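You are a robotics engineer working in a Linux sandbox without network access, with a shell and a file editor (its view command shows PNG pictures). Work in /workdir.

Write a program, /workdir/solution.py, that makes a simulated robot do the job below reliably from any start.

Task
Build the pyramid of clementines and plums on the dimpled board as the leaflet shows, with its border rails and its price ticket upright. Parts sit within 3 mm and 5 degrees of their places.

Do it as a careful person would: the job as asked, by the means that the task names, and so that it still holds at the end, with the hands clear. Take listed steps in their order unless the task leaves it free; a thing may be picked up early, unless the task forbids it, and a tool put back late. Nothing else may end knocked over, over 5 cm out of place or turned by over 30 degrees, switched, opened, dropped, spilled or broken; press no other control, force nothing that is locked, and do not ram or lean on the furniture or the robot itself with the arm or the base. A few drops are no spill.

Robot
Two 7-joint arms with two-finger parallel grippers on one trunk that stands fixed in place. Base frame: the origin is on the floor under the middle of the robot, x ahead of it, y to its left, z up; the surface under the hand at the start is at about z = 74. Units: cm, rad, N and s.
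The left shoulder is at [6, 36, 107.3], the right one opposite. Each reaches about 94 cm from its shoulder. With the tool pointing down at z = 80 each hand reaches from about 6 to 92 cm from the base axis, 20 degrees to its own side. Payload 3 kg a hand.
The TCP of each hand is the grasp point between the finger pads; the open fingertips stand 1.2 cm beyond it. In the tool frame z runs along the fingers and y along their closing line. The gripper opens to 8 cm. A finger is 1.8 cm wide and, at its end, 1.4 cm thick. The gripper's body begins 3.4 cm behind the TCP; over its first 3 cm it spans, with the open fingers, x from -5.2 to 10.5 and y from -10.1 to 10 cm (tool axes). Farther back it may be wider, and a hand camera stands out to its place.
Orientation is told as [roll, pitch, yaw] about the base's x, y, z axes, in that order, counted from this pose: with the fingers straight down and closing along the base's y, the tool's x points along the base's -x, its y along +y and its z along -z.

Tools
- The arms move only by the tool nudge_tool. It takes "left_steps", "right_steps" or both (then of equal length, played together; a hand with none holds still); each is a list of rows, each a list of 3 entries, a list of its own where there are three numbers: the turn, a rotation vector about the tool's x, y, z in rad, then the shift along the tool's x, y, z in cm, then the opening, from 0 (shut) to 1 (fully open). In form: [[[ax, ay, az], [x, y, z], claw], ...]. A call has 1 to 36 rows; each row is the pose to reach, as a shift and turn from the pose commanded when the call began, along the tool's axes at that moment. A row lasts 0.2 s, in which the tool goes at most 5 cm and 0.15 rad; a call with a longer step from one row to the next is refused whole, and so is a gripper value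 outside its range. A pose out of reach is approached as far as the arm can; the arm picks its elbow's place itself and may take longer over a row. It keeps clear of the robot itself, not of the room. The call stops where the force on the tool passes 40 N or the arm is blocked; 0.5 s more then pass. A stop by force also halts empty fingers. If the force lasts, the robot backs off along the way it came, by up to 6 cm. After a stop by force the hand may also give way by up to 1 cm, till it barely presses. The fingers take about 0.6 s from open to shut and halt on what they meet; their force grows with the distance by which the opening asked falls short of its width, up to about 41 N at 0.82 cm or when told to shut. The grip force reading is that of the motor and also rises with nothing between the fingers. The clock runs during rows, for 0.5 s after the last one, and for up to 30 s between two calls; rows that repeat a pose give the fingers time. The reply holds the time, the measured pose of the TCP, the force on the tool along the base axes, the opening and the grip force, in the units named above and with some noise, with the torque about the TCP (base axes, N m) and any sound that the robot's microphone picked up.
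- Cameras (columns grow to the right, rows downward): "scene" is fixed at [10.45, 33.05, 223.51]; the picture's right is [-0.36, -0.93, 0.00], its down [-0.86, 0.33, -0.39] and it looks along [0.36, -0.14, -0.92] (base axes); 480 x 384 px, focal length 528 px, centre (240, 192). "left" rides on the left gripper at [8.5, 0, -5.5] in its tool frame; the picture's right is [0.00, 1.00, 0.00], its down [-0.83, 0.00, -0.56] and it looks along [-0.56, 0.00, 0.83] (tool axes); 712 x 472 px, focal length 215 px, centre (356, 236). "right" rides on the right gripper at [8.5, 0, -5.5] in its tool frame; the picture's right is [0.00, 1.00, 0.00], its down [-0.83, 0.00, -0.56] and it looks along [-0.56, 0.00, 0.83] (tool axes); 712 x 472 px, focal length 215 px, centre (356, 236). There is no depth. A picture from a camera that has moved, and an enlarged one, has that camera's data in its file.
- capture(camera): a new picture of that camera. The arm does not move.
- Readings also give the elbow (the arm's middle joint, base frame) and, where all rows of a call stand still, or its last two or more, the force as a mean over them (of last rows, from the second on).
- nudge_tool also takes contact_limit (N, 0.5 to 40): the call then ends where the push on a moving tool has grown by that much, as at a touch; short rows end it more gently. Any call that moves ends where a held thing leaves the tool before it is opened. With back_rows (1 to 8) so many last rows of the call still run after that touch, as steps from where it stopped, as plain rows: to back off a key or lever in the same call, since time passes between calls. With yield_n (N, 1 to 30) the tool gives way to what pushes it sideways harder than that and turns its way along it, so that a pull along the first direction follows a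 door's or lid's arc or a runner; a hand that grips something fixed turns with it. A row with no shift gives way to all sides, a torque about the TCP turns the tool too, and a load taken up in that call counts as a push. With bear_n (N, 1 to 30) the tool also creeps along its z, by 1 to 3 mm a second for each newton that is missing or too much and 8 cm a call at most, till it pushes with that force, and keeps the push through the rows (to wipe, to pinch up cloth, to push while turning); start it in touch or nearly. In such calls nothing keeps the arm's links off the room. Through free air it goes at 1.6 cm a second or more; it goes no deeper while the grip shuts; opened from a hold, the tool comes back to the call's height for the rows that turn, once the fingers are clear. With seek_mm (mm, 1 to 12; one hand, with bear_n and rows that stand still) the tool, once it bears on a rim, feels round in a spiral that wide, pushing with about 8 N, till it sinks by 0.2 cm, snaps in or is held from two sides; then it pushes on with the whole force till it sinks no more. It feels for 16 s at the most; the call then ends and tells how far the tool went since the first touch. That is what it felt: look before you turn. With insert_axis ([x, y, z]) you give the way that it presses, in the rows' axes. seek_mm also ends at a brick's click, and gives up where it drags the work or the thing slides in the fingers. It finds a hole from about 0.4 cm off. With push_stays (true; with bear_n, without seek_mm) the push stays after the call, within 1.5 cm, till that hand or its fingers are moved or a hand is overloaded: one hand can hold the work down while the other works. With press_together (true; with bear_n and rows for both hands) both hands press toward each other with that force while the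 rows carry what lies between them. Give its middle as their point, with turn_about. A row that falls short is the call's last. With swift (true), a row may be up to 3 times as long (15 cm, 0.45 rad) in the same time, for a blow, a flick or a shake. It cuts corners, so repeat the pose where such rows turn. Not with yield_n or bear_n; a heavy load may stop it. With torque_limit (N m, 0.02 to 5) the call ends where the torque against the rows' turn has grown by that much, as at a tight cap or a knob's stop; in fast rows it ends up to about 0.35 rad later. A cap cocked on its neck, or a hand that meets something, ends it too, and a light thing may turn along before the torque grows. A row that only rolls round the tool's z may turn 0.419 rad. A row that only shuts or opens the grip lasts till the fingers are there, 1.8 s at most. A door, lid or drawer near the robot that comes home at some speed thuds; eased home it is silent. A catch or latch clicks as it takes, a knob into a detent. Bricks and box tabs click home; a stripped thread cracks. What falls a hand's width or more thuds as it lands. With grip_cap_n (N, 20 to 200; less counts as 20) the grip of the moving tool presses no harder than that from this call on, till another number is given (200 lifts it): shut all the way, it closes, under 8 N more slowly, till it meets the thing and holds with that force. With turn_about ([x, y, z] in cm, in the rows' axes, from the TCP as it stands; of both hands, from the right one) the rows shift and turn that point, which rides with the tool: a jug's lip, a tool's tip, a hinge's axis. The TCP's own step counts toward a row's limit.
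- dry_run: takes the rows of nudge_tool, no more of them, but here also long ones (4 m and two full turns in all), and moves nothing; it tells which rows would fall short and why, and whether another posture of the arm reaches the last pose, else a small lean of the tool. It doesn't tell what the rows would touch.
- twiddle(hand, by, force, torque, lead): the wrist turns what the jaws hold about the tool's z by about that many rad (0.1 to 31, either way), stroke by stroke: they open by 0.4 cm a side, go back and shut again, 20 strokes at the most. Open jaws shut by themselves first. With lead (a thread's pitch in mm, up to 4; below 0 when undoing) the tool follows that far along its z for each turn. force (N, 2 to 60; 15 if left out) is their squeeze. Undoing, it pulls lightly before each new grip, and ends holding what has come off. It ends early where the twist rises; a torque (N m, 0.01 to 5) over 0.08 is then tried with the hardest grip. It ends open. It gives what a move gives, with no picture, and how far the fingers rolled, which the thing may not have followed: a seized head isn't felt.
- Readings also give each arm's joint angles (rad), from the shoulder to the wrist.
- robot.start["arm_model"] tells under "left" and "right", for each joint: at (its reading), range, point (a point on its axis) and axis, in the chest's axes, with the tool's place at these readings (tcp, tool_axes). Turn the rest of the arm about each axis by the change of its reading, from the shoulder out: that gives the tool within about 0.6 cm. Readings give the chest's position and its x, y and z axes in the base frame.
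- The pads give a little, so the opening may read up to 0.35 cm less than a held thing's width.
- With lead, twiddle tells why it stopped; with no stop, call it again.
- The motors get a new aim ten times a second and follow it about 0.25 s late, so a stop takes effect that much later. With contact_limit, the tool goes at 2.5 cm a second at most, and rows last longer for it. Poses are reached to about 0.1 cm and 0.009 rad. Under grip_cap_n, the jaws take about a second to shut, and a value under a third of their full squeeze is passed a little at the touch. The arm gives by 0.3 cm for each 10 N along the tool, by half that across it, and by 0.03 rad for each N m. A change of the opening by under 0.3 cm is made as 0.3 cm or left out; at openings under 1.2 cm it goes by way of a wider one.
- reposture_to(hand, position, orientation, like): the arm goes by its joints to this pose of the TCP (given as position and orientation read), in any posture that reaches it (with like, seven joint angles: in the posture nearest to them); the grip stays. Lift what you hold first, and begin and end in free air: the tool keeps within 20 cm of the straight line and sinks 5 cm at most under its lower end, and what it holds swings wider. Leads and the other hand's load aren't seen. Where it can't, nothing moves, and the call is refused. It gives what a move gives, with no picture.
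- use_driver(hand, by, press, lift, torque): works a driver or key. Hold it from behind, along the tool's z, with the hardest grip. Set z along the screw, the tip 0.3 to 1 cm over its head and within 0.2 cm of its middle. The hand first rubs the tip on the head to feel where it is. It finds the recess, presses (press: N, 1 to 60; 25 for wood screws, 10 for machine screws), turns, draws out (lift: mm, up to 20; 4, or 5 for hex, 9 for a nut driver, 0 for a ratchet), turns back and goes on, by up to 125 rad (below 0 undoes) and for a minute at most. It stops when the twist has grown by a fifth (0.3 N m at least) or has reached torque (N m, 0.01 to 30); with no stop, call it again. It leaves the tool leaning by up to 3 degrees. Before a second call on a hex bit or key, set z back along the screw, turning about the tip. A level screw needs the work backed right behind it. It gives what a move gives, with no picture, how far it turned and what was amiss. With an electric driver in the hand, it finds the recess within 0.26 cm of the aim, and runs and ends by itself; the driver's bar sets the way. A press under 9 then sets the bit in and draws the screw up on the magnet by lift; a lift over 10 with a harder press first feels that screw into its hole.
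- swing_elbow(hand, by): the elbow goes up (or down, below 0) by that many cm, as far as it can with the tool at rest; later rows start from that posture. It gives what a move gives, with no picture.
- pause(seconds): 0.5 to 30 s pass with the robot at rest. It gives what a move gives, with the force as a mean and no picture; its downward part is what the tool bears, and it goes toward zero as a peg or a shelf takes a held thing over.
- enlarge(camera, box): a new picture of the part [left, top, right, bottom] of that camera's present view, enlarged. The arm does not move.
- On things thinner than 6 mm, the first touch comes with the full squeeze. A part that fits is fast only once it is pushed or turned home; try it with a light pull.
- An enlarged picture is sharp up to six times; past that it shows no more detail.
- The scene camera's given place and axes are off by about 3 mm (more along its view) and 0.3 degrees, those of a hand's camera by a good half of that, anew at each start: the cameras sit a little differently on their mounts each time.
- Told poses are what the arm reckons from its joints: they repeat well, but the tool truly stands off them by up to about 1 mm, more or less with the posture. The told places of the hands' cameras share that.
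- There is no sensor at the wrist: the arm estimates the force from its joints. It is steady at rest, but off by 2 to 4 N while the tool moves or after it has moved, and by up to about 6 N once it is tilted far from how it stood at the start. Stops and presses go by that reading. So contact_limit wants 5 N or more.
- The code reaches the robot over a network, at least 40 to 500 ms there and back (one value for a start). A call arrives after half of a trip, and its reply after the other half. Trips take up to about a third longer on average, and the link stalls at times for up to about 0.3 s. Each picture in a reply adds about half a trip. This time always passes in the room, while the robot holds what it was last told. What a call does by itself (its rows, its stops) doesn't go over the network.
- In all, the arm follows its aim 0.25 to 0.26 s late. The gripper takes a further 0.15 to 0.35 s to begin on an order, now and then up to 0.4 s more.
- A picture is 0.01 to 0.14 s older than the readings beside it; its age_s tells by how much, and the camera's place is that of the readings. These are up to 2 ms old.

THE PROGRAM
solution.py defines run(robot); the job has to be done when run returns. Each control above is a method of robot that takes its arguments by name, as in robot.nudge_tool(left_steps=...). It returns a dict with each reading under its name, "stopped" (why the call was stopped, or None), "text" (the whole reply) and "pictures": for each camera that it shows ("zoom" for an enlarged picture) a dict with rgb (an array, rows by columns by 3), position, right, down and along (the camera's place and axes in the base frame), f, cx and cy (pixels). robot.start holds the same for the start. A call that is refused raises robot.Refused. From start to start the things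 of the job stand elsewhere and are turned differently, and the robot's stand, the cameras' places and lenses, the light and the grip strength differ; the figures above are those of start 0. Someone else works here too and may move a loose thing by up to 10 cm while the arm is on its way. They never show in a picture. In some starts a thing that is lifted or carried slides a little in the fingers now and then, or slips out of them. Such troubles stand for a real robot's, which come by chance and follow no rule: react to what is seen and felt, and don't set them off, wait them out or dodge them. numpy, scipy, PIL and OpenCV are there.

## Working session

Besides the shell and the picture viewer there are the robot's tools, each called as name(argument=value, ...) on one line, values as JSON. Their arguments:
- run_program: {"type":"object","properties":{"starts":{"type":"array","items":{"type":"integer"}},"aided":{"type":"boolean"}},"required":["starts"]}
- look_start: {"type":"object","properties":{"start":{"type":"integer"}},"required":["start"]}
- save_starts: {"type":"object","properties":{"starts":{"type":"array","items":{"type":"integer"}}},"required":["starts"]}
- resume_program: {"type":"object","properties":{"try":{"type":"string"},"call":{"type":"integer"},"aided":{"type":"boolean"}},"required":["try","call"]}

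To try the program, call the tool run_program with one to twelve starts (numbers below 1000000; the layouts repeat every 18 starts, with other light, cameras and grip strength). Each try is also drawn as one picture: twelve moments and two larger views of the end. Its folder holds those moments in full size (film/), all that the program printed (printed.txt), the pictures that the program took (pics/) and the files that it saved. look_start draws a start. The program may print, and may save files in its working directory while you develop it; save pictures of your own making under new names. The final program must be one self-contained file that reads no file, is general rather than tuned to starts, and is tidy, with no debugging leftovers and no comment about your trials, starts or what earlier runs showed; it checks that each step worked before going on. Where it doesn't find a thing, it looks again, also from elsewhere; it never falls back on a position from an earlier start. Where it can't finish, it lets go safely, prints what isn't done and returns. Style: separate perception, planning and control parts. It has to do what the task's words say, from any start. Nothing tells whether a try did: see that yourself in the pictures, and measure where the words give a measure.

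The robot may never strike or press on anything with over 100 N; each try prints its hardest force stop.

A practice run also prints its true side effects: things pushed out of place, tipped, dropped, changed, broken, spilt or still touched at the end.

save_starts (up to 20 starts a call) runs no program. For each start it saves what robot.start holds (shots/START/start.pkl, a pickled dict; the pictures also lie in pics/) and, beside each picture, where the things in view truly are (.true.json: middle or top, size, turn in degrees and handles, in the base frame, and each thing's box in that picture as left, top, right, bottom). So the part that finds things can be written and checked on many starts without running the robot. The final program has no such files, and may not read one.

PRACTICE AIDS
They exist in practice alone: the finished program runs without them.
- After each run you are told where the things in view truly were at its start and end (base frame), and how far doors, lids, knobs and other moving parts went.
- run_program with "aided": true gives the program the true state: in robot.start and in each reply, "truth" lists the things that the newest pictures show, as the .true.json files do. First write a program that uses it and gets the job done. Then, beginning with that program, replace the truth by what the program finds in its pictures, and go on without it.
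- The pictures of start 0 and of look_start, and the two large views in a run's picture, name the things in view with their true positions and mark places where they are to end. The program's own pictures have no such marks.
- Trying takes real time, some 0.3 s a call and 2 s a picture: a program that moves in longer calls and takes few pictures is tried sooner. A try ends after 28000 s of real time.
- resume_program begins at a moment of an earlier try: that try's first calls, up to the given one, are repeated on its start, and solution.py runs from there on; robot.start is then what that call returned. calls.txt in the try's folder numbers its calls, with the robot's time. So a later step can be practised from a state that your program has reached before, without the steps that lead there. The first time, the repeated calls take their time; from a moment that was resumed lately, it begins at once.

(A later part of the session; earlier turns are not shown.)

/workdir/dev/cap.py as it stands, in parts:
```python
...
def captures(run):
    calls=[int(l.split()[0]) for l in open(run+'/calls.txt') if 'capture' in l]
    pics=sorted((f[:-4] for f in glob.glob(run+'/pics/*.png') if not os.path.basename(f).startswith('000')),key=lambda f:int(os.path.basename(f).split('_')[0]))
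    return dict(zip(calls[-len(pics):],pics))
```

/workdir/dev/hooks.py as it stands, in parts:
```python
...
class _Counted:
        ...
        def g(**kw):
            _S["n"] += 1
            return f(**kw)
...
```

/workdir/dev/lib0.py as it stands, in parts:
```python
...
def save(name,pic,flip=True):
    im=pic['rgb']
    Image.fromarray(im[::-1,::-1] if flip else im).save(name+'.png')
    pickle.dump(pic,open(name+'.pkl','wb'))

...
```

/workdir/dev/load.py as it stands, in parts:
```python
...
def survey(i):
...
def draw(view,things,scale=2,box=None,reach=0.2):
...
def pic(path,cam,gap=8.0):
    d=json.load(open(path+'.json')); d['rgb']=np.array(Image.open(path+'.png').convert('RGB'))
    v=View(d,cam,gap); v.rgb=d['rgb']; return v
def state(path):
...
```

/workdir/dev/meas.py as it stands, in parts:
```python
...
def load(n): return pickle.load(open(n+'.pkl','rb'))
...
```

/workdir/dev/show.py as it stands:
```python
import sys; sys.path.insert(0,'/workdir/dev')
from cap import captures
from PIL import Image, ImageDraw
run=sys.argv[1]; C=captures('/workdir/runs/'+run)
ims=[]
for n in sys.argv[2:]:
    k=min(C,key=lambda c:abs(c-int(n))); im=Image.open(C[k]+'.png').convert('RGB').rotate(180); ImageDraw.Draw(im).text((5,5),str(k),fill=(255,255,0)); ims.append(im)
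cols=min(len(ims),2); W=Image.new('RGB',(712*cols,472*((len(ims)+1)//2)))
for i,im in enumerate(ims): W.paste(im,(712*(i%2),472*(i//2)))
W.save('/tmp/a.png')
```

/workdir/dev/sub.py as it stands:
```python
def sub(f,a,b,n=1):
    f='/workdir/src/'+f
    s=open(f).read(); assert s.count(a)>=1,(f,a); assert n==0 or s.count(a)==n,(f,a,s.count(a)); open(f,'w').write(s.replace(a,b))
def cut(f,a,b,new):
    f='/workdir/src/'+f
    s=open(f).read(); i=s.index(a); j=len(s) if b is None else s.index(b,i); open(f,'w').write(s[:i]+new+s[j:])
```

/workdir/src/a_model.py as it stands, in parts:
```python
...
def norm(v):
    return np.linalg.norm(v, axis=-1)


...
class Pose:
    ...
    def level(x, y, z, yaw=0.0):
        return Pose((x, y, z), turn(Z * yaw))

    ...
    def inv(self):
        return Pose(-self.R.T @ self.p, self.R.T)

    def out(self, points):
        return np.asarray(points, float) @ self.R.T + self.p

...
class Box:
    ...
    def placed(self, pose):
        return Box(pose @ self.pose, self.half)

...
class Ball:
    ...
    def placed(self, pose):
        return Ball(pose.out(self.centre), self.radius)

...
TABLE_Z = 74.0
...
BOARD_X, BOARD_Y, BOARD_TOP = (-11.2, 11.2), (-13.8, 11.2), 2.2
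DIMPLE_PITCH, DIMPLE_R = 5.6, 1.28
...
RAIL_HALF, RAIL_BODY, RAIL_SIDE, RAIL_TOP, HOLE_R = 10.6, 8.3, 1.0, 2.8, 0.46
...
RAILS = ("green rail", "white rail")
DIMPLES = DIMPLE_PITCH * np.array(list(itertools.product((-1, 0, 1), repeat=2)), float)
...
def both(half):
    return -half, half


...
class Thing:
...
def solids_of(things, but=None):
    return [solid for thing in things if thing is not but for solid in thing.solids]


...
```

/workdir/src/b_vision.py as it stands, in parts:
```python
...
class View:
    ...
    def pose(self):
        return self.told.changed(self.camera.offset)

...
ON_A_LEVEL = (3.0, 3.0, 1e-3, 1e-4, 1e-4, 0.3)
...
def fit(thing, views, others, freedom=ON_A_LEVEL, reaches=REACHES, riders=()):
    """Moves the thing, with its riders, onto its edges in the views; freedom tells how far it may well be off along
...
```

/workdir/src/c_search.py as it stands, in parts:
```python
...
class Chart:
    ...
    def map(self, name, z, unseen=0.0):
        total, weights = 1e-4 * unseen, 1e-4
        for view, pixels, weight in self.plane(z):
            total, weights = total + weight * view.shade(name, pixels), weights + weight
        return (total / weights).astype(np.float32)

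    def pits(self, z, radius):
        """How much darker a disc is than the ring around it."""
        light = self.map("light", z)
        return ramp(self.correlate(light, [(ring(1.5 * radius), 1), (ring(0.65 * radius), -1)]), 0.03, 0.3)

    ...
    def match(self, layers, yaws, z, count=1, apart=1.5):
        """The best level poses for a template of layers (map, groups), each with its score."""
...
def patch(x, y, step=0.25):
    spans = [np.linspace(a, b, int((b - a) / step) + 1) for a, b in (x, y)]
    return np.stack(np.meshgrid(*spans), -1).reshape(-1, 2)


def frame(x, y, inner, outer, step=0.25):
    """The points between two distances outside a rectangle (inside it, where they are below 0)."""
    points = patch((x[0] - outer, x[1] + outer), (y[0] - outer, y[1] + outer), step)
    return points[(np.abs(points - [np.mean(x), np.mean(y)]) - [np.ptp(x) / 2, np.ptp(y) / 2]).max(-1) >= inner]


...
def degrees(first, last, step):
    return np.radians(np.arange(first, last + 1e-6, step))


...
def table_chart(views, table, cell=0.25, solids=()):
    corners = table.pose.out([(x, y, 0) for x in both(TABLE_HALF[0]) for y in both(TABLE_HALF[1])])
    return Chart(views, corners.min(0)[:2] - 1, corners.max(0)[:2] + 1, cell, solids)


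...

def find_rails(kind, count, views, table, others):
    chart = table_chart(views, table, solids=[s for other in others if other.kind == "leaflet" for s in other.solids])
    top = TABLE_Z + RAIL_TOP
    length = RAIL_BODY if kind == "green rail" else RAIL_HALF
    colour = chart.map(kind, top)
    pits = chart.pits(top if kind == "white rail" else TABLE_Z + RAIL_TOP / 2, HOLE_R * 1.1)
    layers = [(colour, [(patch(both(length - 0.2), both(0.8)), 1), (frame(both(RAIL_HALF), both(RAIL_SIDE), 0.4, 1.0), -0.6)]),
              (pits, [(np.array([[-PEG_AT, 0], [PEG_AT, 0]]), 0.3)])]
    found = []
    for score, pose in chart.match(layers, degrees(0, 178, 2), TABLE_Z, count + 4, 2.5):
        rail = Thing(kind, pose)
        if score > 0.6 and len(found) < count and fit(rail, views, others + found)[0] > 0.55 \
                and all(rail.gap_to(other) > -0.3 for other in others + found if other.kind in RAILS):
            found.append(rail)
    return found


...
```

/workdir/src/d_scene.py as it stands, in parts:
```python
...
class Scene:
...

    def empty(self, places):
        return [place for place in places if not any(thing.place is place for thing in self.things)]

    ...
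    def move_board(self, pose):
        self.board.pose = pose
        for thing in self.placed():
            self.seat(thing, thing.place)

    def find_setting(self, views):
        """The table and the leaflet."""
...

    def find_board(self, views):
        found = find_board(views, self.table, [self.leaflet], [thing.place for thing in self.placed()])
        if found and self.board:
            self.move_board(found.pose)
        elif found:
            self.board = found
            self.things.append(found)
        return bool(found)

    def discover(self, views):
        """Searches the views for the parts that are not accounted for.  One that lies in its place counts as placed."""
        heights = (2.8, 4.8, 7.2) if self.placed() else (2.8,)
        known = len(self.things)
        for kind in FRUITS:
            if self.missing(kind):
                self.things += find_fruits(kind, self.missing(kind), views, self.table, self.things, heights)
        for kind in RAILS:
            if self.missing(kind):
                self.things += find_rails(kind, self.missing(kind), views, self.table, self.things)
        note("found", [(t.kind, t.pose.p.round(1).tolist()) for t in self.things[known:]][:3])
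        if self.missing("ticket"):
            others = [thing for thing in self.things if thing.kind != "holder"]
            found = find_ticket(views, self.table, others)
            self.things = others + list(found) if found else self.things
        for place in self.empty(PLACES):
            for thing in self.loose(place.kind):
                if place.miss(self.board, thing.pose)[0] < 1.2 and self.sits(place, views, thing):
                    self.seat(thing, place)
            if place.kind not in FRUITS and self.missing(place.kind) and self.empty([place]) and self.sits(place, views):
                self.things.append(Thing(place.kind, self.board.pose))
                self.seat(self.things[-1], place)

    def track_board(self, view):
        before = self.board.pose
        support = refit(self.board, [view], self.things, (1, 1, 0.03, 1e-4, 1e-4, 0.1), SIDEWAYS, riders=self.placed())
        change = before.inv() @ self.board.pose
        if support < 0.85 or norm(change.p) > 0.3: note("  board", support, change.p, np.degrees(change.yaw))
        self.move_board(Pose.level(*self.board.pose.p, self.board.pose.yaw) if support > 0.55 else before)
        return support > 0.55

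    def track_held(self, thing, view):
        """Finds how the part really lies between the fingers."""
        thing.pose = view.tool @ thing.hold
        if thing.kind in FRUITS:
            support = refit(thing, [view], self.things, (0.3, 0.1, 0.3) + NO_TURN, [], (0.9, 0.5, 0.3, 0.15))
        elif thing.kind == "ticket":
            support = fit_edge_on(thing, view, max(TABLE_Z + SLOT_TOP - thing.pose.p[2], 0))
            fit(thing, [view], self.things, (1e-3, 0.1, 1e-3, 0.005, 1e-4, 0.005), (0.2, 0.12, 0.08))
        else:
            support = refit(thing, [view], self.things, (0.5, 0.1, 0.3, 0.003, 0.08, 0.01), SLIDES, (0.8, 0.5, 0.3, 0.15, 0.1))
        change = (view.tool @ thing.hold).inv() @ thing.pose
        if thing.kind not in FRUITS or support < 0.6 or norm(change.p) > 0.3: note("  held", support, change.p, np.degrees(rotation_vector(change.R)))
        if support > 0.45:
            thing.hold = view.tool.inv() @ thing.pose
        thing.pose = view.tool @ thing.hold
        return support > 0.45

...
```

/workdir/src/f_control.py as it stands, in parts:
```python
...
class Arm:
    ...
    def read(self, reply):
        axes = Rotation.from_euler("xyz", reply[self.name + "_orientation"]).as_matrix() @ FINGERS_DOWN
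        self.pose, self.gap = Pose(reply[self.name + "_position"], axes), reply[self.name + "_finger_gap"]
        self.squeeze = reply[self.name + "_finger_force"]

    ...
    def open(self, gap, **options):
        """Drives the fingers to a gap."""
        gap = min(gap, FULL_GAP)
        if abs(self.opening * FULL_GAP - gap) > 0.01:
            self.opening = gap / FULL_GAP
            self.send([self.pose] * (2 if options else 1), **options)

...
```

```bash
cd /workdir && ls runs | tail -30 && cat runs/015_start3/log.txt | cut -c1-220 | head -80; cat dev/cap.py
```

```text
002_start1
003_start0
004_start0
005_start0
006_start17
007_start6
008_start0
008_start1
008_start2
008_start3
008_start4
008_start5
008_start6
008_start7
008_start8
009_start2
010_start0
011_start0
011_start2
012_start2
013_start2
014_start2
015_start0
015_start12
015_start17
015_start3
015_start5
015_start9
016_start0
[15 33] calibrated [-0.    0.07 -0.23] [0.02 0.1  0.03] [60.59  5.26 74.  ]
[23 55] calibrated [-0.11 -0.05 -0.29] [ 0.03 -0.04  0.02] [60.75  5.32 74.  ]
[23 55] found [('clementine', [57.0, 32.5, 77.0]), ('clementine', [70.6, 39.3, 76.9]), ('clementine', [47.8, 27.6, 76.5])]
[23 55] survey [69.79  5.83 74.  ] [79.17  5.87 74.  ] [60.75  5.32 74.  ] 86.47 missing 0
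[23 55] == placed 0 setbacks 0 missing 0
[23 55]  take green rail [ 52.3  -19.07  76.45] yaw 84 lean [-0.  0.] gap 4.0 hold [1.8  0.   2.45] cost 0.78
[26 67]   loose green rail 1.0 True [ 0.    0.04 -0.  ]
[29 73]   gripped 1.92 [-0.03  0.02 -0.04]
[30 75]  put [0.  9.4 2.2] [51.48  7.69 78.65] yaw 86 lean [-0.  0.] gap 2.7 hold [1.8  0.   2.45] cost 0.01
[33 80]   board 0.14 [-0.15 -0.18  0.01] -0.78
[33 80]   held 1.0 [ 0.   -0.06 -0.02] [ 0.01 -0.03  0.16]
[33 80]  put [0.  9.4 2.2] [55.3   9.76 78.67] yaw 86 lean [ 0. -0.] gap 2.7 hold [ 1.8  -0.06  2.47] cost 0.00
[35 82]   board 0.59 [-0.01  0.08  0.02] -0.05
[35 82]   held 1.0 [-0.    0.01 -0.  ] [-0.    0.07  0.08]
[38 89]   held 1.0 [-0.    0.01  0.06] [-0.   -0.12 -0.12]
[38 89]   board 0.82 [ 0.01 -0.    0.02] -0.03
[38 89]   seated [-0.07  0.05  0.11] 0.1
[41 92]   board 0.72 [-0.03  0.07  0.05] 0.15
[41 92]   sits green rail 1.0 1.0 0.04 0.15
[41 92] == placed 1 setbacks 0 missing 0
[41 92] pull [-4.2  0.  -0. ]
[47 109]   board 0.68 [ 0.09  0.12 -0.02] 0.19
[49 115]   gripped 1.92 [ 0.02 -0.04  0.05]
[53 120]   board 0.72 [ 0.14  1.52 -0.06] -0.04
[53 120] == placed 1 setbacks 1 missing 0
[53 120]  take green rail [ 57.68 -20.64  76.8 ] yaw 89 lean [-0.  0.] gap 2.7 hold [0.  0.  2.8] cost 5.61
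[57 134]   loose green rail 0.97 True [ 0.02 -0.01 -0.  ]
[57 134]  take green rail [ 57.64 -23.15  76.8 ] yaw 88 lean [-0. -0.] gap 2.7 hold [-2.5  0.   2.8] cost 5.10
[59 136]   loose green rail 1.0 True [-0.03  0.04 -0.  ]
[61 142]   gripped 1.92 [ 0.01 -0.   -0.04]
[62 143]  put [ 0.  -9.4  2.2] [67.96  4.7  79.01] yaw 86 lean [0. 0.] gap 2.7 hold [-2.5  0.   2.8] cost 0.45
[65 149]   board 0.83 [ 0.09 -0.15  0.03] -0.16
[65 149]   held 0.94 [-0.02 -0.04 -0.09] [0.02 0.83 0.2 ]
[65 149]  put [ 0.  -9.4  2.2] [68.06  4.73 79.1 ] yaw 86 lean [0. 1.] gap 2.7 hold [-2.48 -0.04  2.89] cost 0.23
[67 150]   held 0.95 [-0.06 -0.   -0.02] [0.02 0.03 0.11]
[70 157]   held 1.0 [ 0.04 -0.01  0.08] [ 0.02 -0.27 -0.23]
[70 157]   seated [ 0.02 -0.03  0.07] 0.23
[73 160]   sits green rail 1.0 1.0 0.04 0.54
[73 160] == placed 2 setbacks 0 missing 0
[73 160]  take white rail [ 61.63 -20.7   76.45] yaw 90 lean [0. 0.] gap 4.0 hold [1.8  0.   2.45] cost 0.89
[76 165]   loose white rail 1.0 True [0.09 0.12 0.  ]
[79 171]   gripped 1.92 [-0.08  0.01 -0.  ]
[80 173]  put [-9.4  0.   2.2] [56.52 -1.45 78.69] yaw 176 lean [0. 0.] gap 2.7 hold [1.8  0.   2.45] cost 0.38
[83 178]   held 0.92 [-0.    0.03  0.06] [-0.   -0.58 -0.02]
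[83 178]  put [-9.4  0.   2.2] [56.52 -1.46 78.61] yaw 176 lean [ 1. -0.] gap 2.7 hold [1.8  0.03 2.39] cost 0.00
[85 179]   held 0.92 [ 0.    0.01 -0.  ] [-0.   -0.1  -0.07]
[87 183]    ! right changed by as much as was asked; the commanded pose now lies [] off [ 0.06 -0.    2.46] F [0.6, 0.5, -0.4] gap 1.92
[88 183]   lowered [-0.05 -0.03  2.46]
[89 186]  put [-9.32 -0.    2.2 ] [56.51 -1.38 78.62] yaw 176 lean [ 1. -0.] gap 2.7 hold [1.8  0.03 2.39] cost 0.00
[91 188]   held 0.97 [ 0.02  0.04 -0.09] [-0.01 -3.94  0.03]
[91 188]  put [-9.32 -0.    2.2 ] [56.37 -1.36 78.58] yaw 176 lean [ 5. -0.] gap 2.7 hold [1.78 0.08 2.47] cost 0.21
[93 189]   held 0.95 [-0.   -0.01  0.  ] [ 0.   -0.17 -0.03]
[95 192]    ! right changed by as much as was asked; the commanded pose now lies [] off [0.02 0.06 2.8 ] F [0.1, 0.6, 1.1] gap 1.92
[96 192]   lowered [-0.05 -0.04  2.86]
[97 195]  put [-9.48  0.    2.2 ] [56.31 -1.51 78.58] yaw 176 lean [ 5. -0.] gap 2.7 hold [1.78 0.07 2.47] cost 0.00
[99 196]   held 0.92 [ 0.   -0.02 -0.02] [ 0.   -0.23  0.02]
[101 200]    ! right changed by as much as was asked; the commanded pose now lies [] off [-0.02 -0.    2.72] F [-0.8, 0.6, -0.8] gap 1.92
[102 200]   lowered [-0.02  0.02  2.74]
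[103 203]  put [-9.4   0.12  2.2 ] [56.23 -1.45 78.59] yaw 176 lean [ 5. -0.] gap 2.7 hold [1.78 0.05 2.49] cost 0.00
[105 204]   held 0.95 [ 0.    0.03 -0.06] [-0.   -1.54  0.02]
[105 204]  put [-9.4   0.12  2.2 ] [56.15 -1.43 78.59] yaw 176 lean [ 7. -0.] gap 2.7 hold [1.77 0.08 2.55] cost 0.00
[107 205]   held 0.94 [-0.   -0.01 -0.  ] [ 0.    0.02 -0.03]
[109 209]    ! right changed by as much as was asked; the commanded pose now lies [] off [0.02 0.02 2.77] F [-0.8, -0.1, 0.2] gap 1.92
[110 209]   lowered [0.01 0.03 2.76]
[111 212]  put [-9.4  -0.12  2.2 ] [56.41 -1.45 78.6 ] yaw 176 lean [ 7. -0.] gap 2.7 hold [1.77 0.07 2.56] cost 0.00
[113 213]   held 0.95 [ 0.    0.   -0.02] [-0.   -0.99 -0.04]
[113 213]  put [-9.4  -0.12  2.2 ] [56.38 -1.44 78.59] yaw 176 lean [ 8. -0.] gap 2.7 hold [1.77 0.07 2.57] cost 0.00
[115 214]   held 0.94 [-0.    0.02  0.  ] [-0.   -0.02  0.02]
[117 217]    ! right changed by as much as was asked; the commanded pose now lies [] off [0.04 0.03 2.78] F [0.5, 1.4, 1.2] gap 1.92
[118 217]   lowered [0.04 0.01 2.77]
[119 220]  put [-9.25  0.1   2.2 ] [56.13 -1.28 78.59] yaw 176 lean [ 8. -0.] gap 2.7 hold [1.77 0.09 2.57] cost 0.00
[121 221]   held 0.99 [ 0.   -0.02 -0.01] [ 0.   -0.4   0.04]
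[123 225]    ! right changed by as much as was asked; the commanded pose now lies [] off [-0.08  0.01  2.79] F [-0.7, 1.2, 2.3] gap 1.92
[124 225]   lowered [-0.09  0.01  2.84]
[125 228]  put [-9.55 -0.1   2.2 ] [56.31 -1.59 78.58] yaw 176 lean [ 8. -1.] gap 2.7 hold [1.77 0.07 2.58] cost 0.00
[127 229]   held 0.95 [ 0.   -0.02  0.01] [0.   0.03 0.08]
[129 233]    ! right changed by as much as was asked; the commanded pose now lies [] off [-0.03  0.08  2.79] F [1.5, -0.3, 2.4] gap 1.92
[130 233]   lowered [-0.03  0.09  2.79]
[131 236]  put [-9.25 -0.1   2.2 ] [56.32 -1.29 78.59] yaw 176 lean [ 8. -1.] gap 2.7 hold [1.77 0.05 2.57] cost 0.00
[133 237]   held 0.98 [ 0.    0.02 -0.02] [-0.   -0.13 -0.01]
import glob,os
def captures(run):
    calls=[int(l.split()[0]) for l in open(run+'/calls.txt') if 'capture' in l]
    pics=sorted((f[:-4] for f in glob.glob(run+'/pics/*.png') if not os.path.basename(f).startswith('000')),key=lambda f:int(os.path.basename(f).split('_')[0]))
    return dict(zip(calls[-len(pics):],pics))
```

```bash
cd /workdir && python3 dev/show.py 015_start3 33 35 53 65; ls runs/015_start3; grep -n "" runs/015_start3/calls.txt | sed -n 1,3p | cut -c1-200
```

```text
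calls.txt
film
film.png
log.txt
pics
printed.txt
solution.py
state_023.pkl
state_041.pkl
state_053.pkl
state_073.pkl
state_154.pkl
state_237.pkl
state_327.pkl
state_402.pkl
state_481.pkl
state_569.pkl
state_659.pkl
state_750.pkl
1:1 2.2 s nudge_tool
2:2 2.2 s capture
3:3 6.1 s nudge_tool
```

View /tmp/a.png

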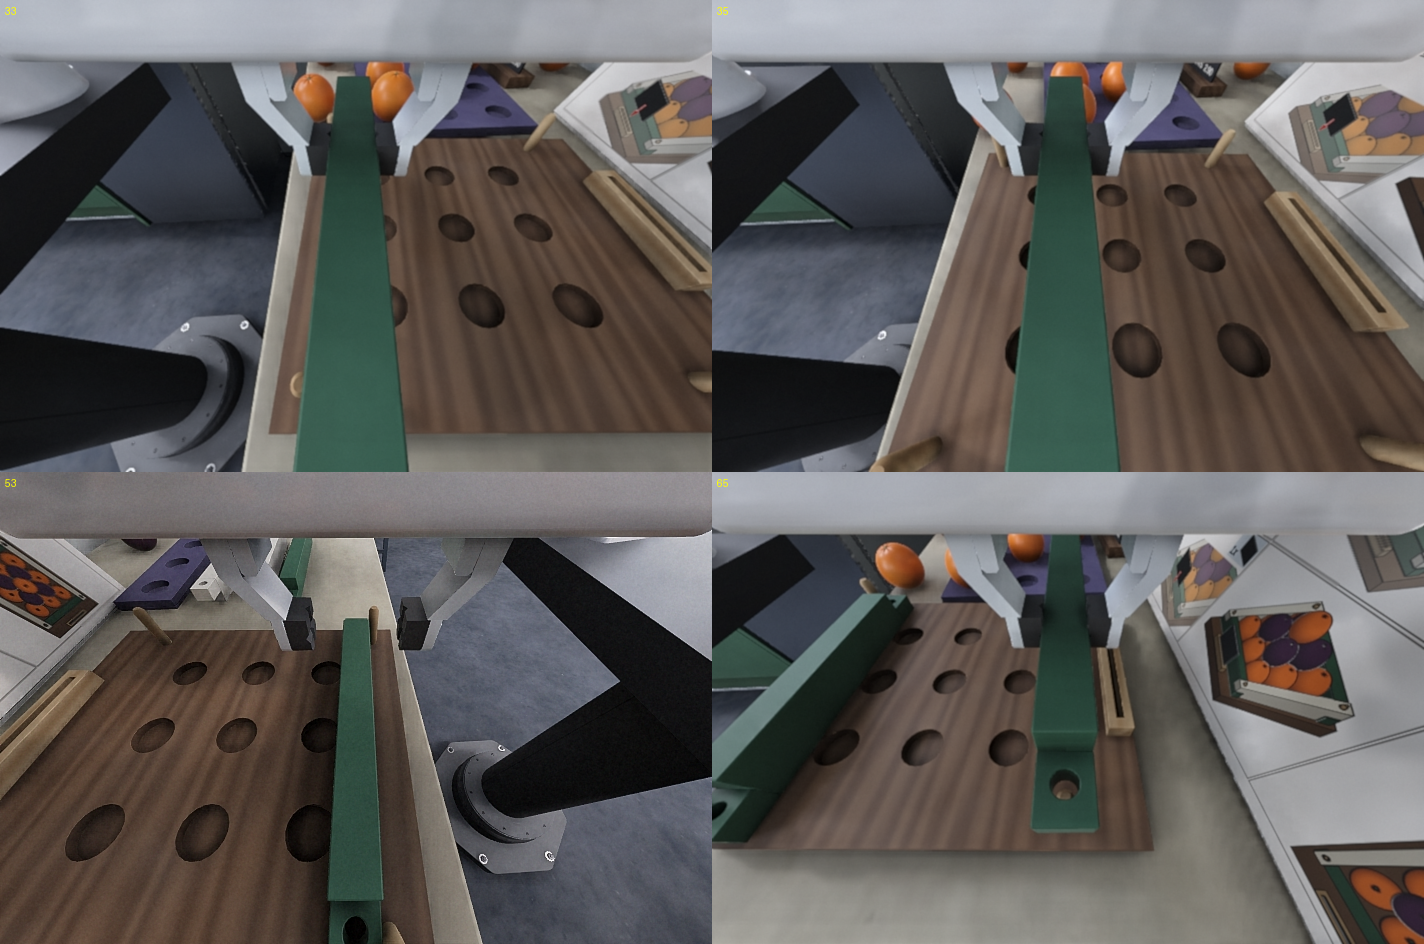

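```bash
cd /workdir && cat runs/015_start3/printed.txt | cut -c1-400 | head -20; for s in 0 5 9 12 17; do echo $s; grep -h "  board" runs/015_start$s/log.txt | cut -c1-80; done
```

```text
Not finished: the white rail could not be put in its place.  Still to be placed: white rail, white r
SUMMARY 857 calls 1393 s
0
[43 105]   board 0.83 [ 0.12 -0.13 -0.04] -0.29
[216 439]   board 0.84 [-0.03  0.02 -0.01] 0.06
[221 446]   board 0.83 [-0.01  0.   -0.02] 0.0
[267 545]   board 0.83 [ 0.02 -0.02 -0.  ] 0.02
[279 574]   board 0.77 [-0.02  0.02 -0.01] 0.01
[284 581]   board 0.72 [ 0.03 -0.02 -0.01] -0.0
[299 618]   board 0.67 [-0.02  0.01 -0.01] 0.05
[304 626]   board 0.61 [ 0.01 -0.03 -0.01] -0.05
[331 699]   board 0.79 [ 0.08 -0.15 -0.02] -0.33
[336 706]   board 0.76 [ 0.01 -0.01  0.  ] 0.01
[348 735]   board 0.83 [0.   0.03 0.02] 0.04
[351 740]   board 0.8 [ 0.03 -0.01 -0.02] 0.04
[354 743]   board 0.78 [-0.02  0.04 -0.  ] -0.03
[358 750]   board 0.76 [ 0.02  0.07 -0.  ] 0.0
[360 754]   board 0.76 [-0.03 -0.08  0.01] -0.05
[365 769]   board 0.73 [-0.01  0.01 -0.  ] -0.07
[365 769]   board 0.77 [-0.13  0.15  0.01] 0.42
5
[279 622]   board 0.79 [-0.01 -0.01  0.01] 0.01
[284 630]   board 0.79 [ 0.02 -0.01 -0.  ] 0.07
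[302 685]   board 0.77 [-0.04  0.01  0.  ] -0.03
[307 693]   board 0.79 [0.01 0.02 0.01] 0.0
[322 731]   board 0.83 [ 0.   -0.01 -0.01] 0.07
[327 739]   board 0.84 [-0.01  0.   -0.02] -0.02
[343 788]   board 0.85 [ 0.01 -0.01  0.01] -0.14
[348 796]   board 0.79 [0.02 0.01 0.  ] 0.01
[361 829]   board 0.78 [ 0.08  0.   -0.01] -0.09
[364 835]   board 0.81 [-0. -0.  0.] 0.01
[367 839]   board 0.78 [-0.02  0.02  0.02] -0.03
[375 861]   board 0.76 [-0.06  0.01 -0.02] 0.18
[379 868]   board 0.8 [ 0.03 -0.01 -0.  ] -0.01
[379 868]   board 0.79 [-0.05  0.05  0.  ] 0.02
9
[189 376]   board 0.84 [-0.04  0.04  0.09] 0.07
[194 383]   board 0.84 [-0.   -0.01 -0.02] 0.13
[239 476]   board 0.78 [0.1  0.04 0.04] 0.29
[244 483]   board 0.81 [-0.04 -0.    0.  ] -0.01
[254 509]   board 0.74 [0.05 0.16 0.07] -0.68
[259 517]   board 0.75 [-0.   -0.   -0.01] 0.02
[270 546]   board 0.8 [ 0.01 -0.01  0.01] -0.08
[275 553]   board 0.79 [ 0.    0.01 -0.01] 0.06
[286 580]   board 0.76 [-0.06  0.   -0.07] 0.12
[291 587]   board 0.76 [-0.02 -0.07 -0.02] 0.08
[306 627]   board 0.74 [ 0.03 -0.01  0.02] -0.22
[311 635]   board 0.76 [0.   0.01 0.01] 0.02
[324 667]   board 0.82 [-0.05 -0.15 -0.03] 0.43
[329 674]   board 0.83 [ 0.02 -0.01 -0.01] -0.06
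12
[43 107]   board 0.84 [0.08 0.13 0.02] -0.12
[273 596]   board 0.83 [0.06 0.02 0.  ] -0.16
[278 604]   board 0.81 [ 0.01  0.02 -0.02] 0.03
[344 756]   board 0.8 [ 0.04  0.04 -0.02] 0.07
[346 758]   board 0.82 [0.02 0.05 0.01] -0.01
[352 767]   board 0.72 [0.07 0.02 0.01] -0.14
[356 776]   board 0.75 [-0.01 -0.07  0.02] -0.17
[356 776]   board 0.77 [-0.    0.07 -0.03] 0.21
17
[110 259]   board 0.79 [-0.04 -0.18 -0.02] 0.03
[115 267]   board 0.76 [-0.01  0.02  0.  ] 0.01
[233 513]   board 0.81 [ 0.    0.   -0.01] 0.09
[246 554]   board 0.81 [ 0.03 -0.04 -0.01] 0.02
[251 562]   board 0.82 [0.02 0.01 0.  ] -0.03
[262 591]   board 0.74 [-0.01  0.18  0.02] 0.06
[267 599]   board 0.73 [ 0.01 -0.01 -0.01] -0.02
[345 785]   board 0.76 [-0.05  0.06 -0.  ] 0.12
[348 790]   board 0.73 [ 0.01 -0.01 -0.01] 0.17
[364 818]   board 0.74 [-0.   -0.    0.02] 0.04
[369 832]   board 0.76 [-0.04  0.01  0.01] 0.08
[369 832]   board 0.76 [0.01 0.14 0.02] -0.01
```

```bash
cd /workdir && cat > dev/t10.py <<'E'
exec(open('/workdir/dev/load.py').read())
import sys; sys.path.insert(0,'/workdir/dev')
from cap import captures
def note(*a): pass
for run in ['015_start0','015_start5','015_start9','015_start12','015_start17']:
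    C=captures('/workdir/runs/'+run); out=[]
    for f in sorted(glob.glob(f'/workdir/runs/{run}/state_*.pkl')):
        n=int(f[-7:-4])
        if n not in C: continue
        s,cams=state(f); cam='left' if 'left' in C[n] else 'right'
        gap=5.6 if len(s.placed())>4 else 2.7
        v=pic(C[n],cams[cam],gap)
        r=[]
        for riders in (s.placed(),[t for t in s.placed() if t.kind in RAILS]):
            b=s.board.pose
            sup,cnt=fit(s.board,[v],s.things,(1,1,0.03,1e-4,1e-4,0.1),riders=riders)
            r.append('%.2f/%d/%.2f'%(sup,cnt,norm(s.board.pose.p-b.p))); s.move_board(b)
        out.append('%d:%s'%(len(s.placed()),' '.join(r)))
    print(run,' | '.join(out))
E
python3 dev/t10.py; nproc
```

```text
015_start0 0:0.97/463/0.01 0.97/463/0.01 | 1:0.98/463/0.00 0.98/463/0.00 | 1:0.96/453/0.00 0.96/453/0.00 | 2:0.94/466/0.00 0.94/466/0.00 | 3:0.99/474/0.00 0.99/474/0.00 | 4:0.97/457/0.01 0.97/457/0.01 | 5:0.99/486/0.00 0.99/448/0.00 | 6:0.90/408/0.00 0.93/312/0.01 | 7:0.95/578/0.00 0.97/475/0.00 | 8:0.85/424/0.01 0.99/255/0.02 | 9:0.88/582/0.00 0.97/368/0.00 | 10:0.94/619/0.00 0.95/459/0.01 | 11:0.85/585/0.01 0.93/306/0.03 | 12:0.84/477/0.02 0.95/197/0.03 | 13:0.86/625/0.01 0.90/307/0.02 | 14:0.85/694/0.01 0.96/387/0.02 | 15:0.77/650/0.02 0.98/260/0.04 | 16:0.68/574/0.03 1.00/194/0.01 | 17:0.62/617/0.01 0.91/260/0.01 | 18:0.78/703/0.00 0.98/342/0.00 | 18:0.73/520/0.02 0.93/297/0.03
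015_start5 0:1.00/462/0.00 1.00/462/0.00 | 1:1.00/463/0.00 1.00/463/0.00 | 1:1.00/458/0.00 1.00/458/0.00 | 2:0.96/407/0.00 0.96/407/0.00 | 3:0.96/455/0.00 0.96/455/0.00 | 4:0.99/454/0.00 0.99/454/0.00 | 5:0.95/410/0.00 0.92/373/0.00 | 6:0.99/387/0.01 1.00/292/0.01 | 7:0.98/539/0.00 0.97/445/0.01 | 8:0.87/399/0.01 0.99/231/0.01 | 9:0.87/514/0.01 0.97/304/0.01 | 10:0.91/593/0.00 0.92/438/0.01 | 11:0.85/600/0.01 0.97/320/0.01 | 12:0.79/504/0.02 0.97/201/0.02 | 13:0.76/513/0.01 0.96/179/0.02 | 14:0.90/647/0.00 1.00/335/0.01 | 15:0.81/631/0.04 0.96/256/0.01 | 16:0.78/565/0.03 1.00/191/0.07 | 17:0.79/604/0.02 0.97/258/0.02 | 18:0.76/716/0.00 0.98/354/0.00 | 18:0.74/523/0.02 0.96/290/0.03
015_start9 0:0.97/467/0.01 0.97/467/0.01 | 1:0.99/458/0.01 0.99/458/0.01 | 1:0.96/455/0.00 0.96/455/0.00 | 2:0.94/394/0.00 0.94/394/0.00 | 3:0.94/482/0.01 0.94/482/0.01 | 4:0.97/444/0.01 0.97/444/0.01 | 5:0.87/458/0.00 0.87/421/0.01 | 6:0.93/438/0.01 0.93/342/0.01 | 7:0.94/570/0.00 0.95/468/0.00 | 8:0.90/433/0.01 1.00/265/0.02 | 9:0.85/587/0.02 0.96/375/0.02 | 10:0.78/537/0.03 0.96/284/0.06 | 11:0.83/595/0.02 0.94/316/0.06 | 12:0.75/497/0.01 0.98/203/0.06 | 13:0.68/508/0.01 0.96/177/0.05 | 14:0.72/696/0.01 0.74/382/0.08 | 15:0.72/604/0.02 0.99/219/0.09 | 16:0.68/562/0.04 1.00/185/0.05 | 17:0.71/583/0.00 0.98/238/0.03 | 18:0.77/711/0.01 0.99/352/0.02
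015_start12 0:0.96/465/0.00 0.96/465/0.00 | 1:0.97/462/0.00 0.97/462/0.00 | 1:0.96/460/0.00 0.96/460/0.00 | 2:0.97/463/0.00 0.97/463/0.00 | 3:0.96/463/0.00 0.96/463/0.00 | 4:0.99/445/0.00 0.99/445/0.00 | 5:0.94/481/0.00 0.96/443/0.00 | 6:0.93/440/0.01 1.00/344/0.01 | 7:0.93/567/0.00 0.95/464/0.00 | 8:0.84/437/0.01 1.00/267/0.01 | 9:0.90/502/0.01 0.99/298/0.01 | 10:0.91/613/0.01 0.93/453/0.00 | 11:0.86/606/0.00 0.97/325/0.02 | 12:0.81/510/0.03 0.98/203/0.03 | 13:0.74/513/0.01 0.91/179/0.02 | 14:0.89/641/0.00 0.95/333/0.02 | 15:0.74/649/0.04 0.94/260/0.03 | 16:0.84/569/0.04 0.99/193/0.03 | 17:0.83/616/0.02 0.94/263/0.04 | 18:0.82/711/0.01 0.97/352/0.01 | 19:0.67/588/0.01 0.94/260/0.01
015_start17 0:0.96/412/0.00 0.96/412/0.00 | 1:0.95/457/0.00 0.95/457/0.00 | 2:0.94/494/0.00 0.94/494/0.00 | 3:0.97/465/0.00 0.97/465/0.00 | 4:0.89/462/0.00 0.89/462/0.00 | 5:0.77/560/0.00 0.78/524/0.01 | 6:0.92/483/0.00 0.94/420/0.00 | 7:0.87/413/0.01 0.99/293/0.01 | 8:0.87/469/0.01 0.99/298/0.01 | 9:0.88/591/0.01 0.99/379/0.00 | 10:0.78/465/0.03 0.96/227/0.02 | 11:0.87/598/0.01 0.97/322/0.03 | 12:0.83/561/0.05 0.99/255/0.07 | 13:0.69/514/0.02 0.90/180/0.02 | 14:0.71/708/0.02 0.71/389/0.02 | 15:0.81/551/0.02 0.87/239/0.00 | 16:0.83/632/0.01 0.95/256/0.03 | 17:0.79/657/0.02 0.95/313/0.00 | 18:0.84/751/0.01 0.96/394/0.01 | 19:0.70/587/0.02 0.99/252/0.02
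2
```

```bash
cd /workdir && cat > /tmp/e1.py <<'E'
exec(open('/workdir/dev/sub.py').read())
cut('c_search.py','def find_board(','def find_rails(','''def fit_board(pose, places, views, others, freedom=ON_A_LEVEL):
    """Fits a board that has these places filled, from a pose.  Returns the support and the level pose."""
    board, parts = Thing("board", pose), [Thing(place.kind, pose @ place.pose) for place in places]
    support, count = fit(board, views, others + parts + [board], freedom, riders=[p for p in parts if p.kind in RAILS])
    return support * (count > 40), Pose.level(*board.pose.p, board.pose.yaw)


def find_board(views, table, others, places):
    """The board, by its dimples, its outline and its rails.  As the dimples repeat, several guesses are compared."""
    chart = table_chart(views, table, 0.3, solids_of(others))
    top = TABLE_Z + BOARD_TOP
    brown, bare = chart.map("brown", top), chart.map("table", top)
    inside, outside = frame(BOARD_X, BOARD_Y, -2.0, -0.5), frame(BOARD_X, BOARD_Y, 0.5, 1.5)
    layers = [(chart.pits(top, DIMPLE_R) * brown, [(DIMPLES, 1)]), (brown - bare, [(inside, 0.5), (outside, -0.3)])]
    bar = np.pad(patch(both(RAIL_BODY), both(0.7)), ((0, 0), (0, 1)))
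    layers += [(chart.map(place.kind, top + RAIL_TOP), [(place.pose.out(bar)[:, :2], 0.25)])
               for place in places if place.kind in RAILS]
    guesses = chart.match(layers, degrees(0, 357, 3), TABLE_Z, 3, 2.0)
    fits = [fit_board(pose @ Pose.level(0, 0, 0, quarter), places, views, others)
            for _, pose in guesses for quarter in degrees(0, 270, 90)]
    note("  guesses", [round(g[0], 2) for g in guesses], sorted([round(f[0], 2) for f in fits])[::-1][:4])
    return max(fits, key=lambda option: option[0])


''')
cut('d_scene.py','    def find_board(','    def discover(','''    def find_board(self, views, tracked=(0.0, None)):
        """Searches the views for the board.  A fit at its last place, as (support, pose), is the one to beat."""
        places = [thing.place for thing in self.placed()]
        support, pose = find_board(views, self.table, self.beside_board(), places)
        if support < max(tracked[0] + 0.05, 0.7):
            support, pose = tracked
        if support > 0.55 and not self.board:
            self.board = Thing("board", pose)
            self.things.append(self.board)
        if support > 0.55:
            self.move_board(pose)
        return support > 0.55

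''')
cut('d_scene.py','    def track_board(','    def track_held(','''    def track_board(self, view):
        """Brings the board's pose up to date, and tells whether the view shows it."""
        places = [thing.place for thing in self.placed()]
        support, pose = fit_board(self.board.pose, places, [view], self.beside_board(), (1, 1, 0.03, 1e-4, 1e-4, 0.1))
        change = self.board.pose.inv() @ pose
        if support < 0.85 or norm(change.p) > 0.3: note("  board", support, change.p, np.degrees(change.yaw))
        if support < 0.8:
            return self.find_board([view], (support * (norm(pose.p - self.board.pose.p) < 0.8), pose))
        self.move_board(pose)
        return True

''')
sub('d_scene.py','''    def empty(self, places):''','''    def beside_board(self):
        return [thing for thing in self.things if thing is not self.board and not thing.place]

    def empty(self, places):''')
E
python3 /tmp/e1.py && cat > dev/t11.py <<'E'
exec(open('/workdir/dev/load.py').read())
import sys,time; sys.path.insert(0,'/workdir/dev')
from cap import captures
G=[]
def note(*a): G.append(a[1:])
for run in sys.argv[1:]:
    C=captures('/workdir/runs/'+run); out=[]
    for f in sorted(glob.glob(f'/workdir/runs/{run}/state_*.pkl'))[::2]:
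        n=int(f[-7:-4])
        if n not in C: continue
        s,cams=state(f); cam='left' if 'left' in C[n] else 'right'
        gap=5.6 if len(s.placed())>4 else 2.7
        v=pic(C[n],cams[cam],gap); t=time.time()
        sup,pose=find_board([v],s.table,s.beside_board(),[t.place for t in s.placed()])
        d=s.board.pose.inv()@pose
        print(run,len(s.placed()),'%.2f off %.2f %.1f'%(sup,norm(d.p),np.degrees(d.yaw)),G[-1],'%.1fs'%(time.time()-t))
E
python3 dev/t11.py 015_start0 015_start17
```

```text
015_start0 0 0.97 off 0.01 0.0 ([1.61, 1.13, 1.07], [0.97, 0.82, 0.71, 0.62]) 1.2s
015_start0 1 0.95 off 0.03 0.0 ([1.61, 1.08, 1.04], [0.95, 0.83, 0.78, 0.74]) 1.6s
015_start0 3 0.99 off 0.02 -0.0 ([1.47, 1.25, 1.04], [0.99, 0.86, 0.86, 0.62]) 2.5s
015_start0 5 0.87 off 0.06 0.0 ([1.55, 1.11, 1.08], [0.87, 0.77, 0.54, 0.5]) 2.9s
015_start0 7 0.96 off 0.01 0.0 ([1.22, 1.13, 1.04], [0.96, 0.88, 0.7, 0.6]) 2.9s
015_start0 9 0.96 off 0.05 -0.0 ([1.19, 1.18, 1.17], [0.96, 0.85, 0.54, 0.5]) 2.9s
015_start0 11 0.93 off 0.02 0.1 ([1.01, 0.97, 0.9], [0.93, 0.86, 0.56, 0.55]) 2.9s
015_start0 13 0.81 off 3.15 -0.0 ([1.05, 1.04, 0.88], [0.81, 0.71, 0.61, 0.45]) 2.8s
015_start0 15 0.98 off 0.04 -0.0 ([0.83, 0.79, 0.78], [0.98, 0.78, 0.65, 0.61]) 2.7s
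015_start0 17 0.92 off 0.01 -0.0 ([0.91, 0.63, 0.55], [0.92, 0.89, 0.55, 0.5]) 2.8s
015_start0 18 0.94 off 0.05 -0.1 ([0.85, 0.71, 0.71], [0.94, 0.9, 0.71, 0.69]) 2.8s
015_start17 0 0.96 off 0.00 -0.0 ([1.59, 1.03, 1.02], [0.96, 0.75, 0.71, 0.64]) 1.2s
015_start17 3 0.97 off 0.04 -0.0 ([1.58, 1.06, 1.03], [0.97, 0.86, 0.82, 0.82]) 2.5s
015_start17 5 0.78 off 0.01 -0.0 ([1.61, 1.25, 1.12], [0.78, 0.72, 0.65, 0.45]) 2.9s
015_start17 7 0.98 off 0.01 -0.1 ([1.14, 0.9, 0.85], [0.98, 0.88, 0.62, 0.49]) 2.9s
015_start17 9 0.97 off 0.02 -0.0 ([1.21, 1.06, 0.96], [0.97, 0.87, 0.59, 0.47]) 3.0s
015_start17 11 0.97 off 0.04 -0.1 ([1.08, 0.89, 0.87], [0.97, 0.84, 0.77, 0.55]) 2.9s
015_start17 13 0.19 off 4.91 -89.9 ([0.72, 0.7, 0.7], [0.19, 0.16, 0.15, 0.13]) 2.7s
015_start17 15 0.86 off 0.01 0.0 ([0.87, 0.68, 0.67], [0.86, 0.64, 0.63, 0.47]) 2.8s
015_start17 17 0.95 off 0.03 0.0 ([0.92, 0.57, 0.54], [0.95, 0.62, 0.59, 0.52]) 2.9s
015_start17 19 0.95 off 0.01 -0.0 ([0.84, 0.69, 0.65], [0.95, 0.93, 0.68, 0.65]) 2.7s
```

```bash
cd /workdir && cat > /tmp/e1.py <<'E'
exec(open('/workdir/dev/sub.py').read())
sub('c_search.py','def find_board(views, table, others, places):','def find_board(views, table, others, places, headings):')
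cut('c_search.py','    guesses = chart.match(layers, degrees(0, 357, 3)','def find_rails(','''    guesses = [pose for heading in headings for _, pose in chart.match(layers, heading + degrees(-45, 45, 3), TABLE_Z, 3, 2.0)]
    fits = [fit_board(pose, places, views, others) for pose in guesses]
    note("  guesses", sorted([round(f[0], 2) for f in fits])[::-1][:4])
    return max(fits, key=lambda option: option[0])


''')
cut('d_scene.py','    def find_board(','    def discover(','''    def find_board(self, views):
        headings = [self.board.pose.yaw] if self.board else degrees(0, 270, 90)
        support, pose = find_board(views, self.table, self.beside_board(), [thing.place for thing in self.placed()], headings)
        if support < 0.65:
            return False
        if not self.board:
            self.board = Thing("board", pose)
            self.things.append(self.board)
        self.move_board(pose)
        return True

''')
cut('d_scene.py','    def track_board(','    def track_held(','''    def track_board(self, view):
        """Brings the board's pose up to date.  Fails unless it is about where it was, and fits no better a dimple farther on."""
        fit_from = functools.partial(fit_board, places=[thing.place for thing in self.placed()], views=[view],
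                                     others=self.beside_board(), freedom=(1, 1, 0.03, 1e-4, 1e-4, 0.1))
        support, pose = fit_from(self.board.pose)
        change = self.board.pose.inv() @ pose
        if support < 0.85 or norm(change.p) > 0.3: note("  board", support, change.p, np.degrees(change.yaw))
        rivals = (fit_from(pose @ Pose((x, y, 0)))[0] for x, y in DIMPLES if (x == 0) != (y == 0))
        if support < 0.55 or norm(pose.p - self.board.pose.p) > 1.0 or support < 0.85 and max(rivals) > support:
            return False
        self.move_board(pose)
        return True

''')
E
python3 /tmp/e1.py && cat > dev/t11.py <<'E'
exec(open('/workdir/dev/load.py').read())
import sys,time; sys.path.insert(0,'/workdir/dev')
from cap import captures
G=[]
def note(*a): G.append(a[1:])
for run in sys.argv[1:]:
    C=captures('/workdir/runs/'+run); out=[]
    fs=sorted(glob.glob(f'/workdir/runs/{run}/state_*.pkl'))
    for f,calls in ((fs[0],[c for c in C if 8<c<=int(fs[0][-7:-4])]),(fs[-1],sorted(C)[-2:])):
      for n in calls:
        s,cams=state(f); cam='left' if 'left' in C[n] else 'right'
        v=pic(C[n],cams[cam],8 if n<30 else 3); t=time.time()
        sup,pose=find_board([v],s.table,s.beside_board(),[t.place for t in s.placed()],[s.board.pose.yaw+0.3])
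        d=s.board.pose.inv()@pose
        print(run,n,len(s.placed()),'%.2f off %.2f %.1f'%(sup,norm(d.p),np.degrees(d.yaw)),G[-1],'%.1fs'%(time.time()-t))
for i in range(18):
    V,cams,T=survey(i); s=Scene()
    vs=list(V.values()); 
    if i==0: print(list(V))
    s.find_setting(vs[:2]); ok=s.find_board(vs[:4]); b=[t for t in T if 'board' in t['name']][0]
    print(i,ok,G[-1],s.board.pose.out((0,-1.3,0))[:2]-b['centre'][:2],round(np.degrees(s.board.pose.yaw)))
E
python3 dev/t11.py 015_start0 015_start17 015_start12 2>&1 | tail -50
```

```text
015_start0 11 0 1.00 off 0.18 -0.4 ([1.0, 0.58, 0.48],) 0.4s
015_start0 13 0 1.00 off 0.20 -0.3 ([1.0, 0.56, 0.43],) 0.4s
015_start0 15 0 0.98 off 0.17 -0.3 ([0.98, 0.62, 0.45],) 0.4s
015_start0 19 0 1.00 off 0.01 -0.0 ([1.0, 0.62, 0.62],) 0.4s
015_start0 21 0 1.00 off 0.01 -0.0 ([1.0, 0.43, 0.33],) 0.4s
015_start0 23 0 0.97 off 0.01 0.0 ([0.97, 0.62, 0.5],) 0.4s
015_start0 362 18 0.82 off 0.04 -0.1 ([0.82, 0.12, 0.07],) 0.8s
015_start0 365 18 0.85 off 0.19 0.3 ([0.85, 0.47, 0.19],) 0.8s
015_start17 11 0 0.96 off 0.16 -0.1 ([0.96, 0.63, 0.58],) 0.4s
015_start17 13 0 0.95 off 0.19 -0.0 ([0.95, 0.53, 0.37],) 0.4s
015_start17 15 0 0.99 off 0.16 -0.0 ([0.99, 0.63, 0.45],) 0.4s
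015_start17 18 0 0.96 off 0.02 0.0 ([0.96, 0.59, 0.21],) 0.4s
015_start17 20 0 0.92 off 0.02 -0.0 ([0.92, 0.64, 0.4],) 0.4s
015_start17 22 0 0.96 off 0.00 -0.1 ([0.96, 0.68, 0.6],) 0.4s
015_start17 366 19 0.46 off 0.40 -0.0 ([0.46, 0.27, 0.21],) 0.8s
015_start17 369 19 0.34 off 0.29 2.6 ([0.34, 0.28, 0.13],) 0.8s
015_start12 11 0 0.99 off 0.08 -0.1 ([0.99, 0.61, 0.57],) 0.3s
015_start12 13 0 1.00 off 0.09 -0.2 ([1.0, 0.35, 0.35],) 0.3s
015_start12 15 0 0.97 off 0.09 -0.2 ([0.97, 0.63, 0.37],) 0.3s
015_start12 19 0 1.00 off 0.01 -0.0 ([1.0, 0.62, 0.61],) 0.3s
015_start12 21 0 0.98 off 0.01 0.0 ([0.98, 0.61, 0.53],) 0.3s
015_start12 23 0 0.97 off 0.00 0.0 ([0.97, 0.64, 0.58],) 0.3s
015_start12 354 19 0.72 off 0.06 -0.2 ([0.72, 0.45, 0.13],) 0.8s
015_start12 356 19 0.79 off 0.01 -0.1 ([0.79, 0.44, 0.18],) 0.8s
['L0', 'R0', 'L1', 'R1', 'R2', 'R3', 'R4', 'R5', 'L2', 'L3', 'L4', 'L5']
0 True ([0.74, 0.7, 0.58, 0.49],) [-0.49 -0.23] -93
1 True ([0.74, 0.59, 0.58, 0.55],) [-0.25 -0.11] 1
2 True ([0.73, 0.55, 0.51, 0.51],) [ 0.02 -0.21] -92
3 True ([0.83, 0.65, 0.61, 0.54],) [-0.06 -0.05] 87
4 True ([0.72, 0.64, 0.59, 0.54],) [-0.32  0.09] -97
5 True ([0.88, 0.73, 0.69, 0.64],) [0.09 0.43] -91
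6 True ([0.75, 0.66, 0.6, 0.57],) [-0.34 -0.07] -75
7 True ([0.98, 0.8, 0.72, 0.67],) [-0.17 -0.15] -95
8 True ([0.74, 0.61, 0.57, 0.51],) [-0.48  0.31] 93
Traceback (most recent call last):
  File "/workdir/dev/t11.py", line 17, in <module>
    V,cams,T=survey(i); s=Scene()
             ~~~~~~^^^
  File "<string>", line 10, in survey
IndexError: list index out of range
```

```bash
cd /workdir && cat > /tmp/t.py <<'E'
exec(open('/workdir/dev/load.py').read())
import sys; sys.path.insert(0,'/workdir/dev')
from cap import captures
run='015_start17';C=captures('/workdir/runs/'+run)
f=sorted(glob.glob(f'/workdir/runs/{run}/state_*.pkl'))[-1]
ims=[]
for n in (366,369):
    s,cams=state(f); cam='left' if 'left' in C[n] else 'right'
    v=pic(C[n],cams[cam],3)
    pl=[t.place for t in s.placed()]
    print(fit_board(s.board.pose,pl,[v],s.beside_board()))
    sup,p=find_board([v],s.table,s.beside_board(),pl,[s.board.pose.yaw+.3]); print(sup,fit_board(p,pl,[v],s.beside_board())[0])
    ims.append(draw(v,s.things,1))
Image.fromarray(np.hstack(ims)).save('/tmp/a.png')
E
python3 /tmp/t.py
```

```text
(0.6931433496529747, <__main__.Pose object at 0x7f9db756b890>)
  guesses [0.46, 0.27, 0.21]
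0.45951930831976534 0.4576222933453173
(0.7702602260913264, <__main__.Pose object at 0x7f9dd4fcbd10>)
  guesses [0.34, 0.28, 0.13]
0.33520868021962963 0.7614060620150004
```

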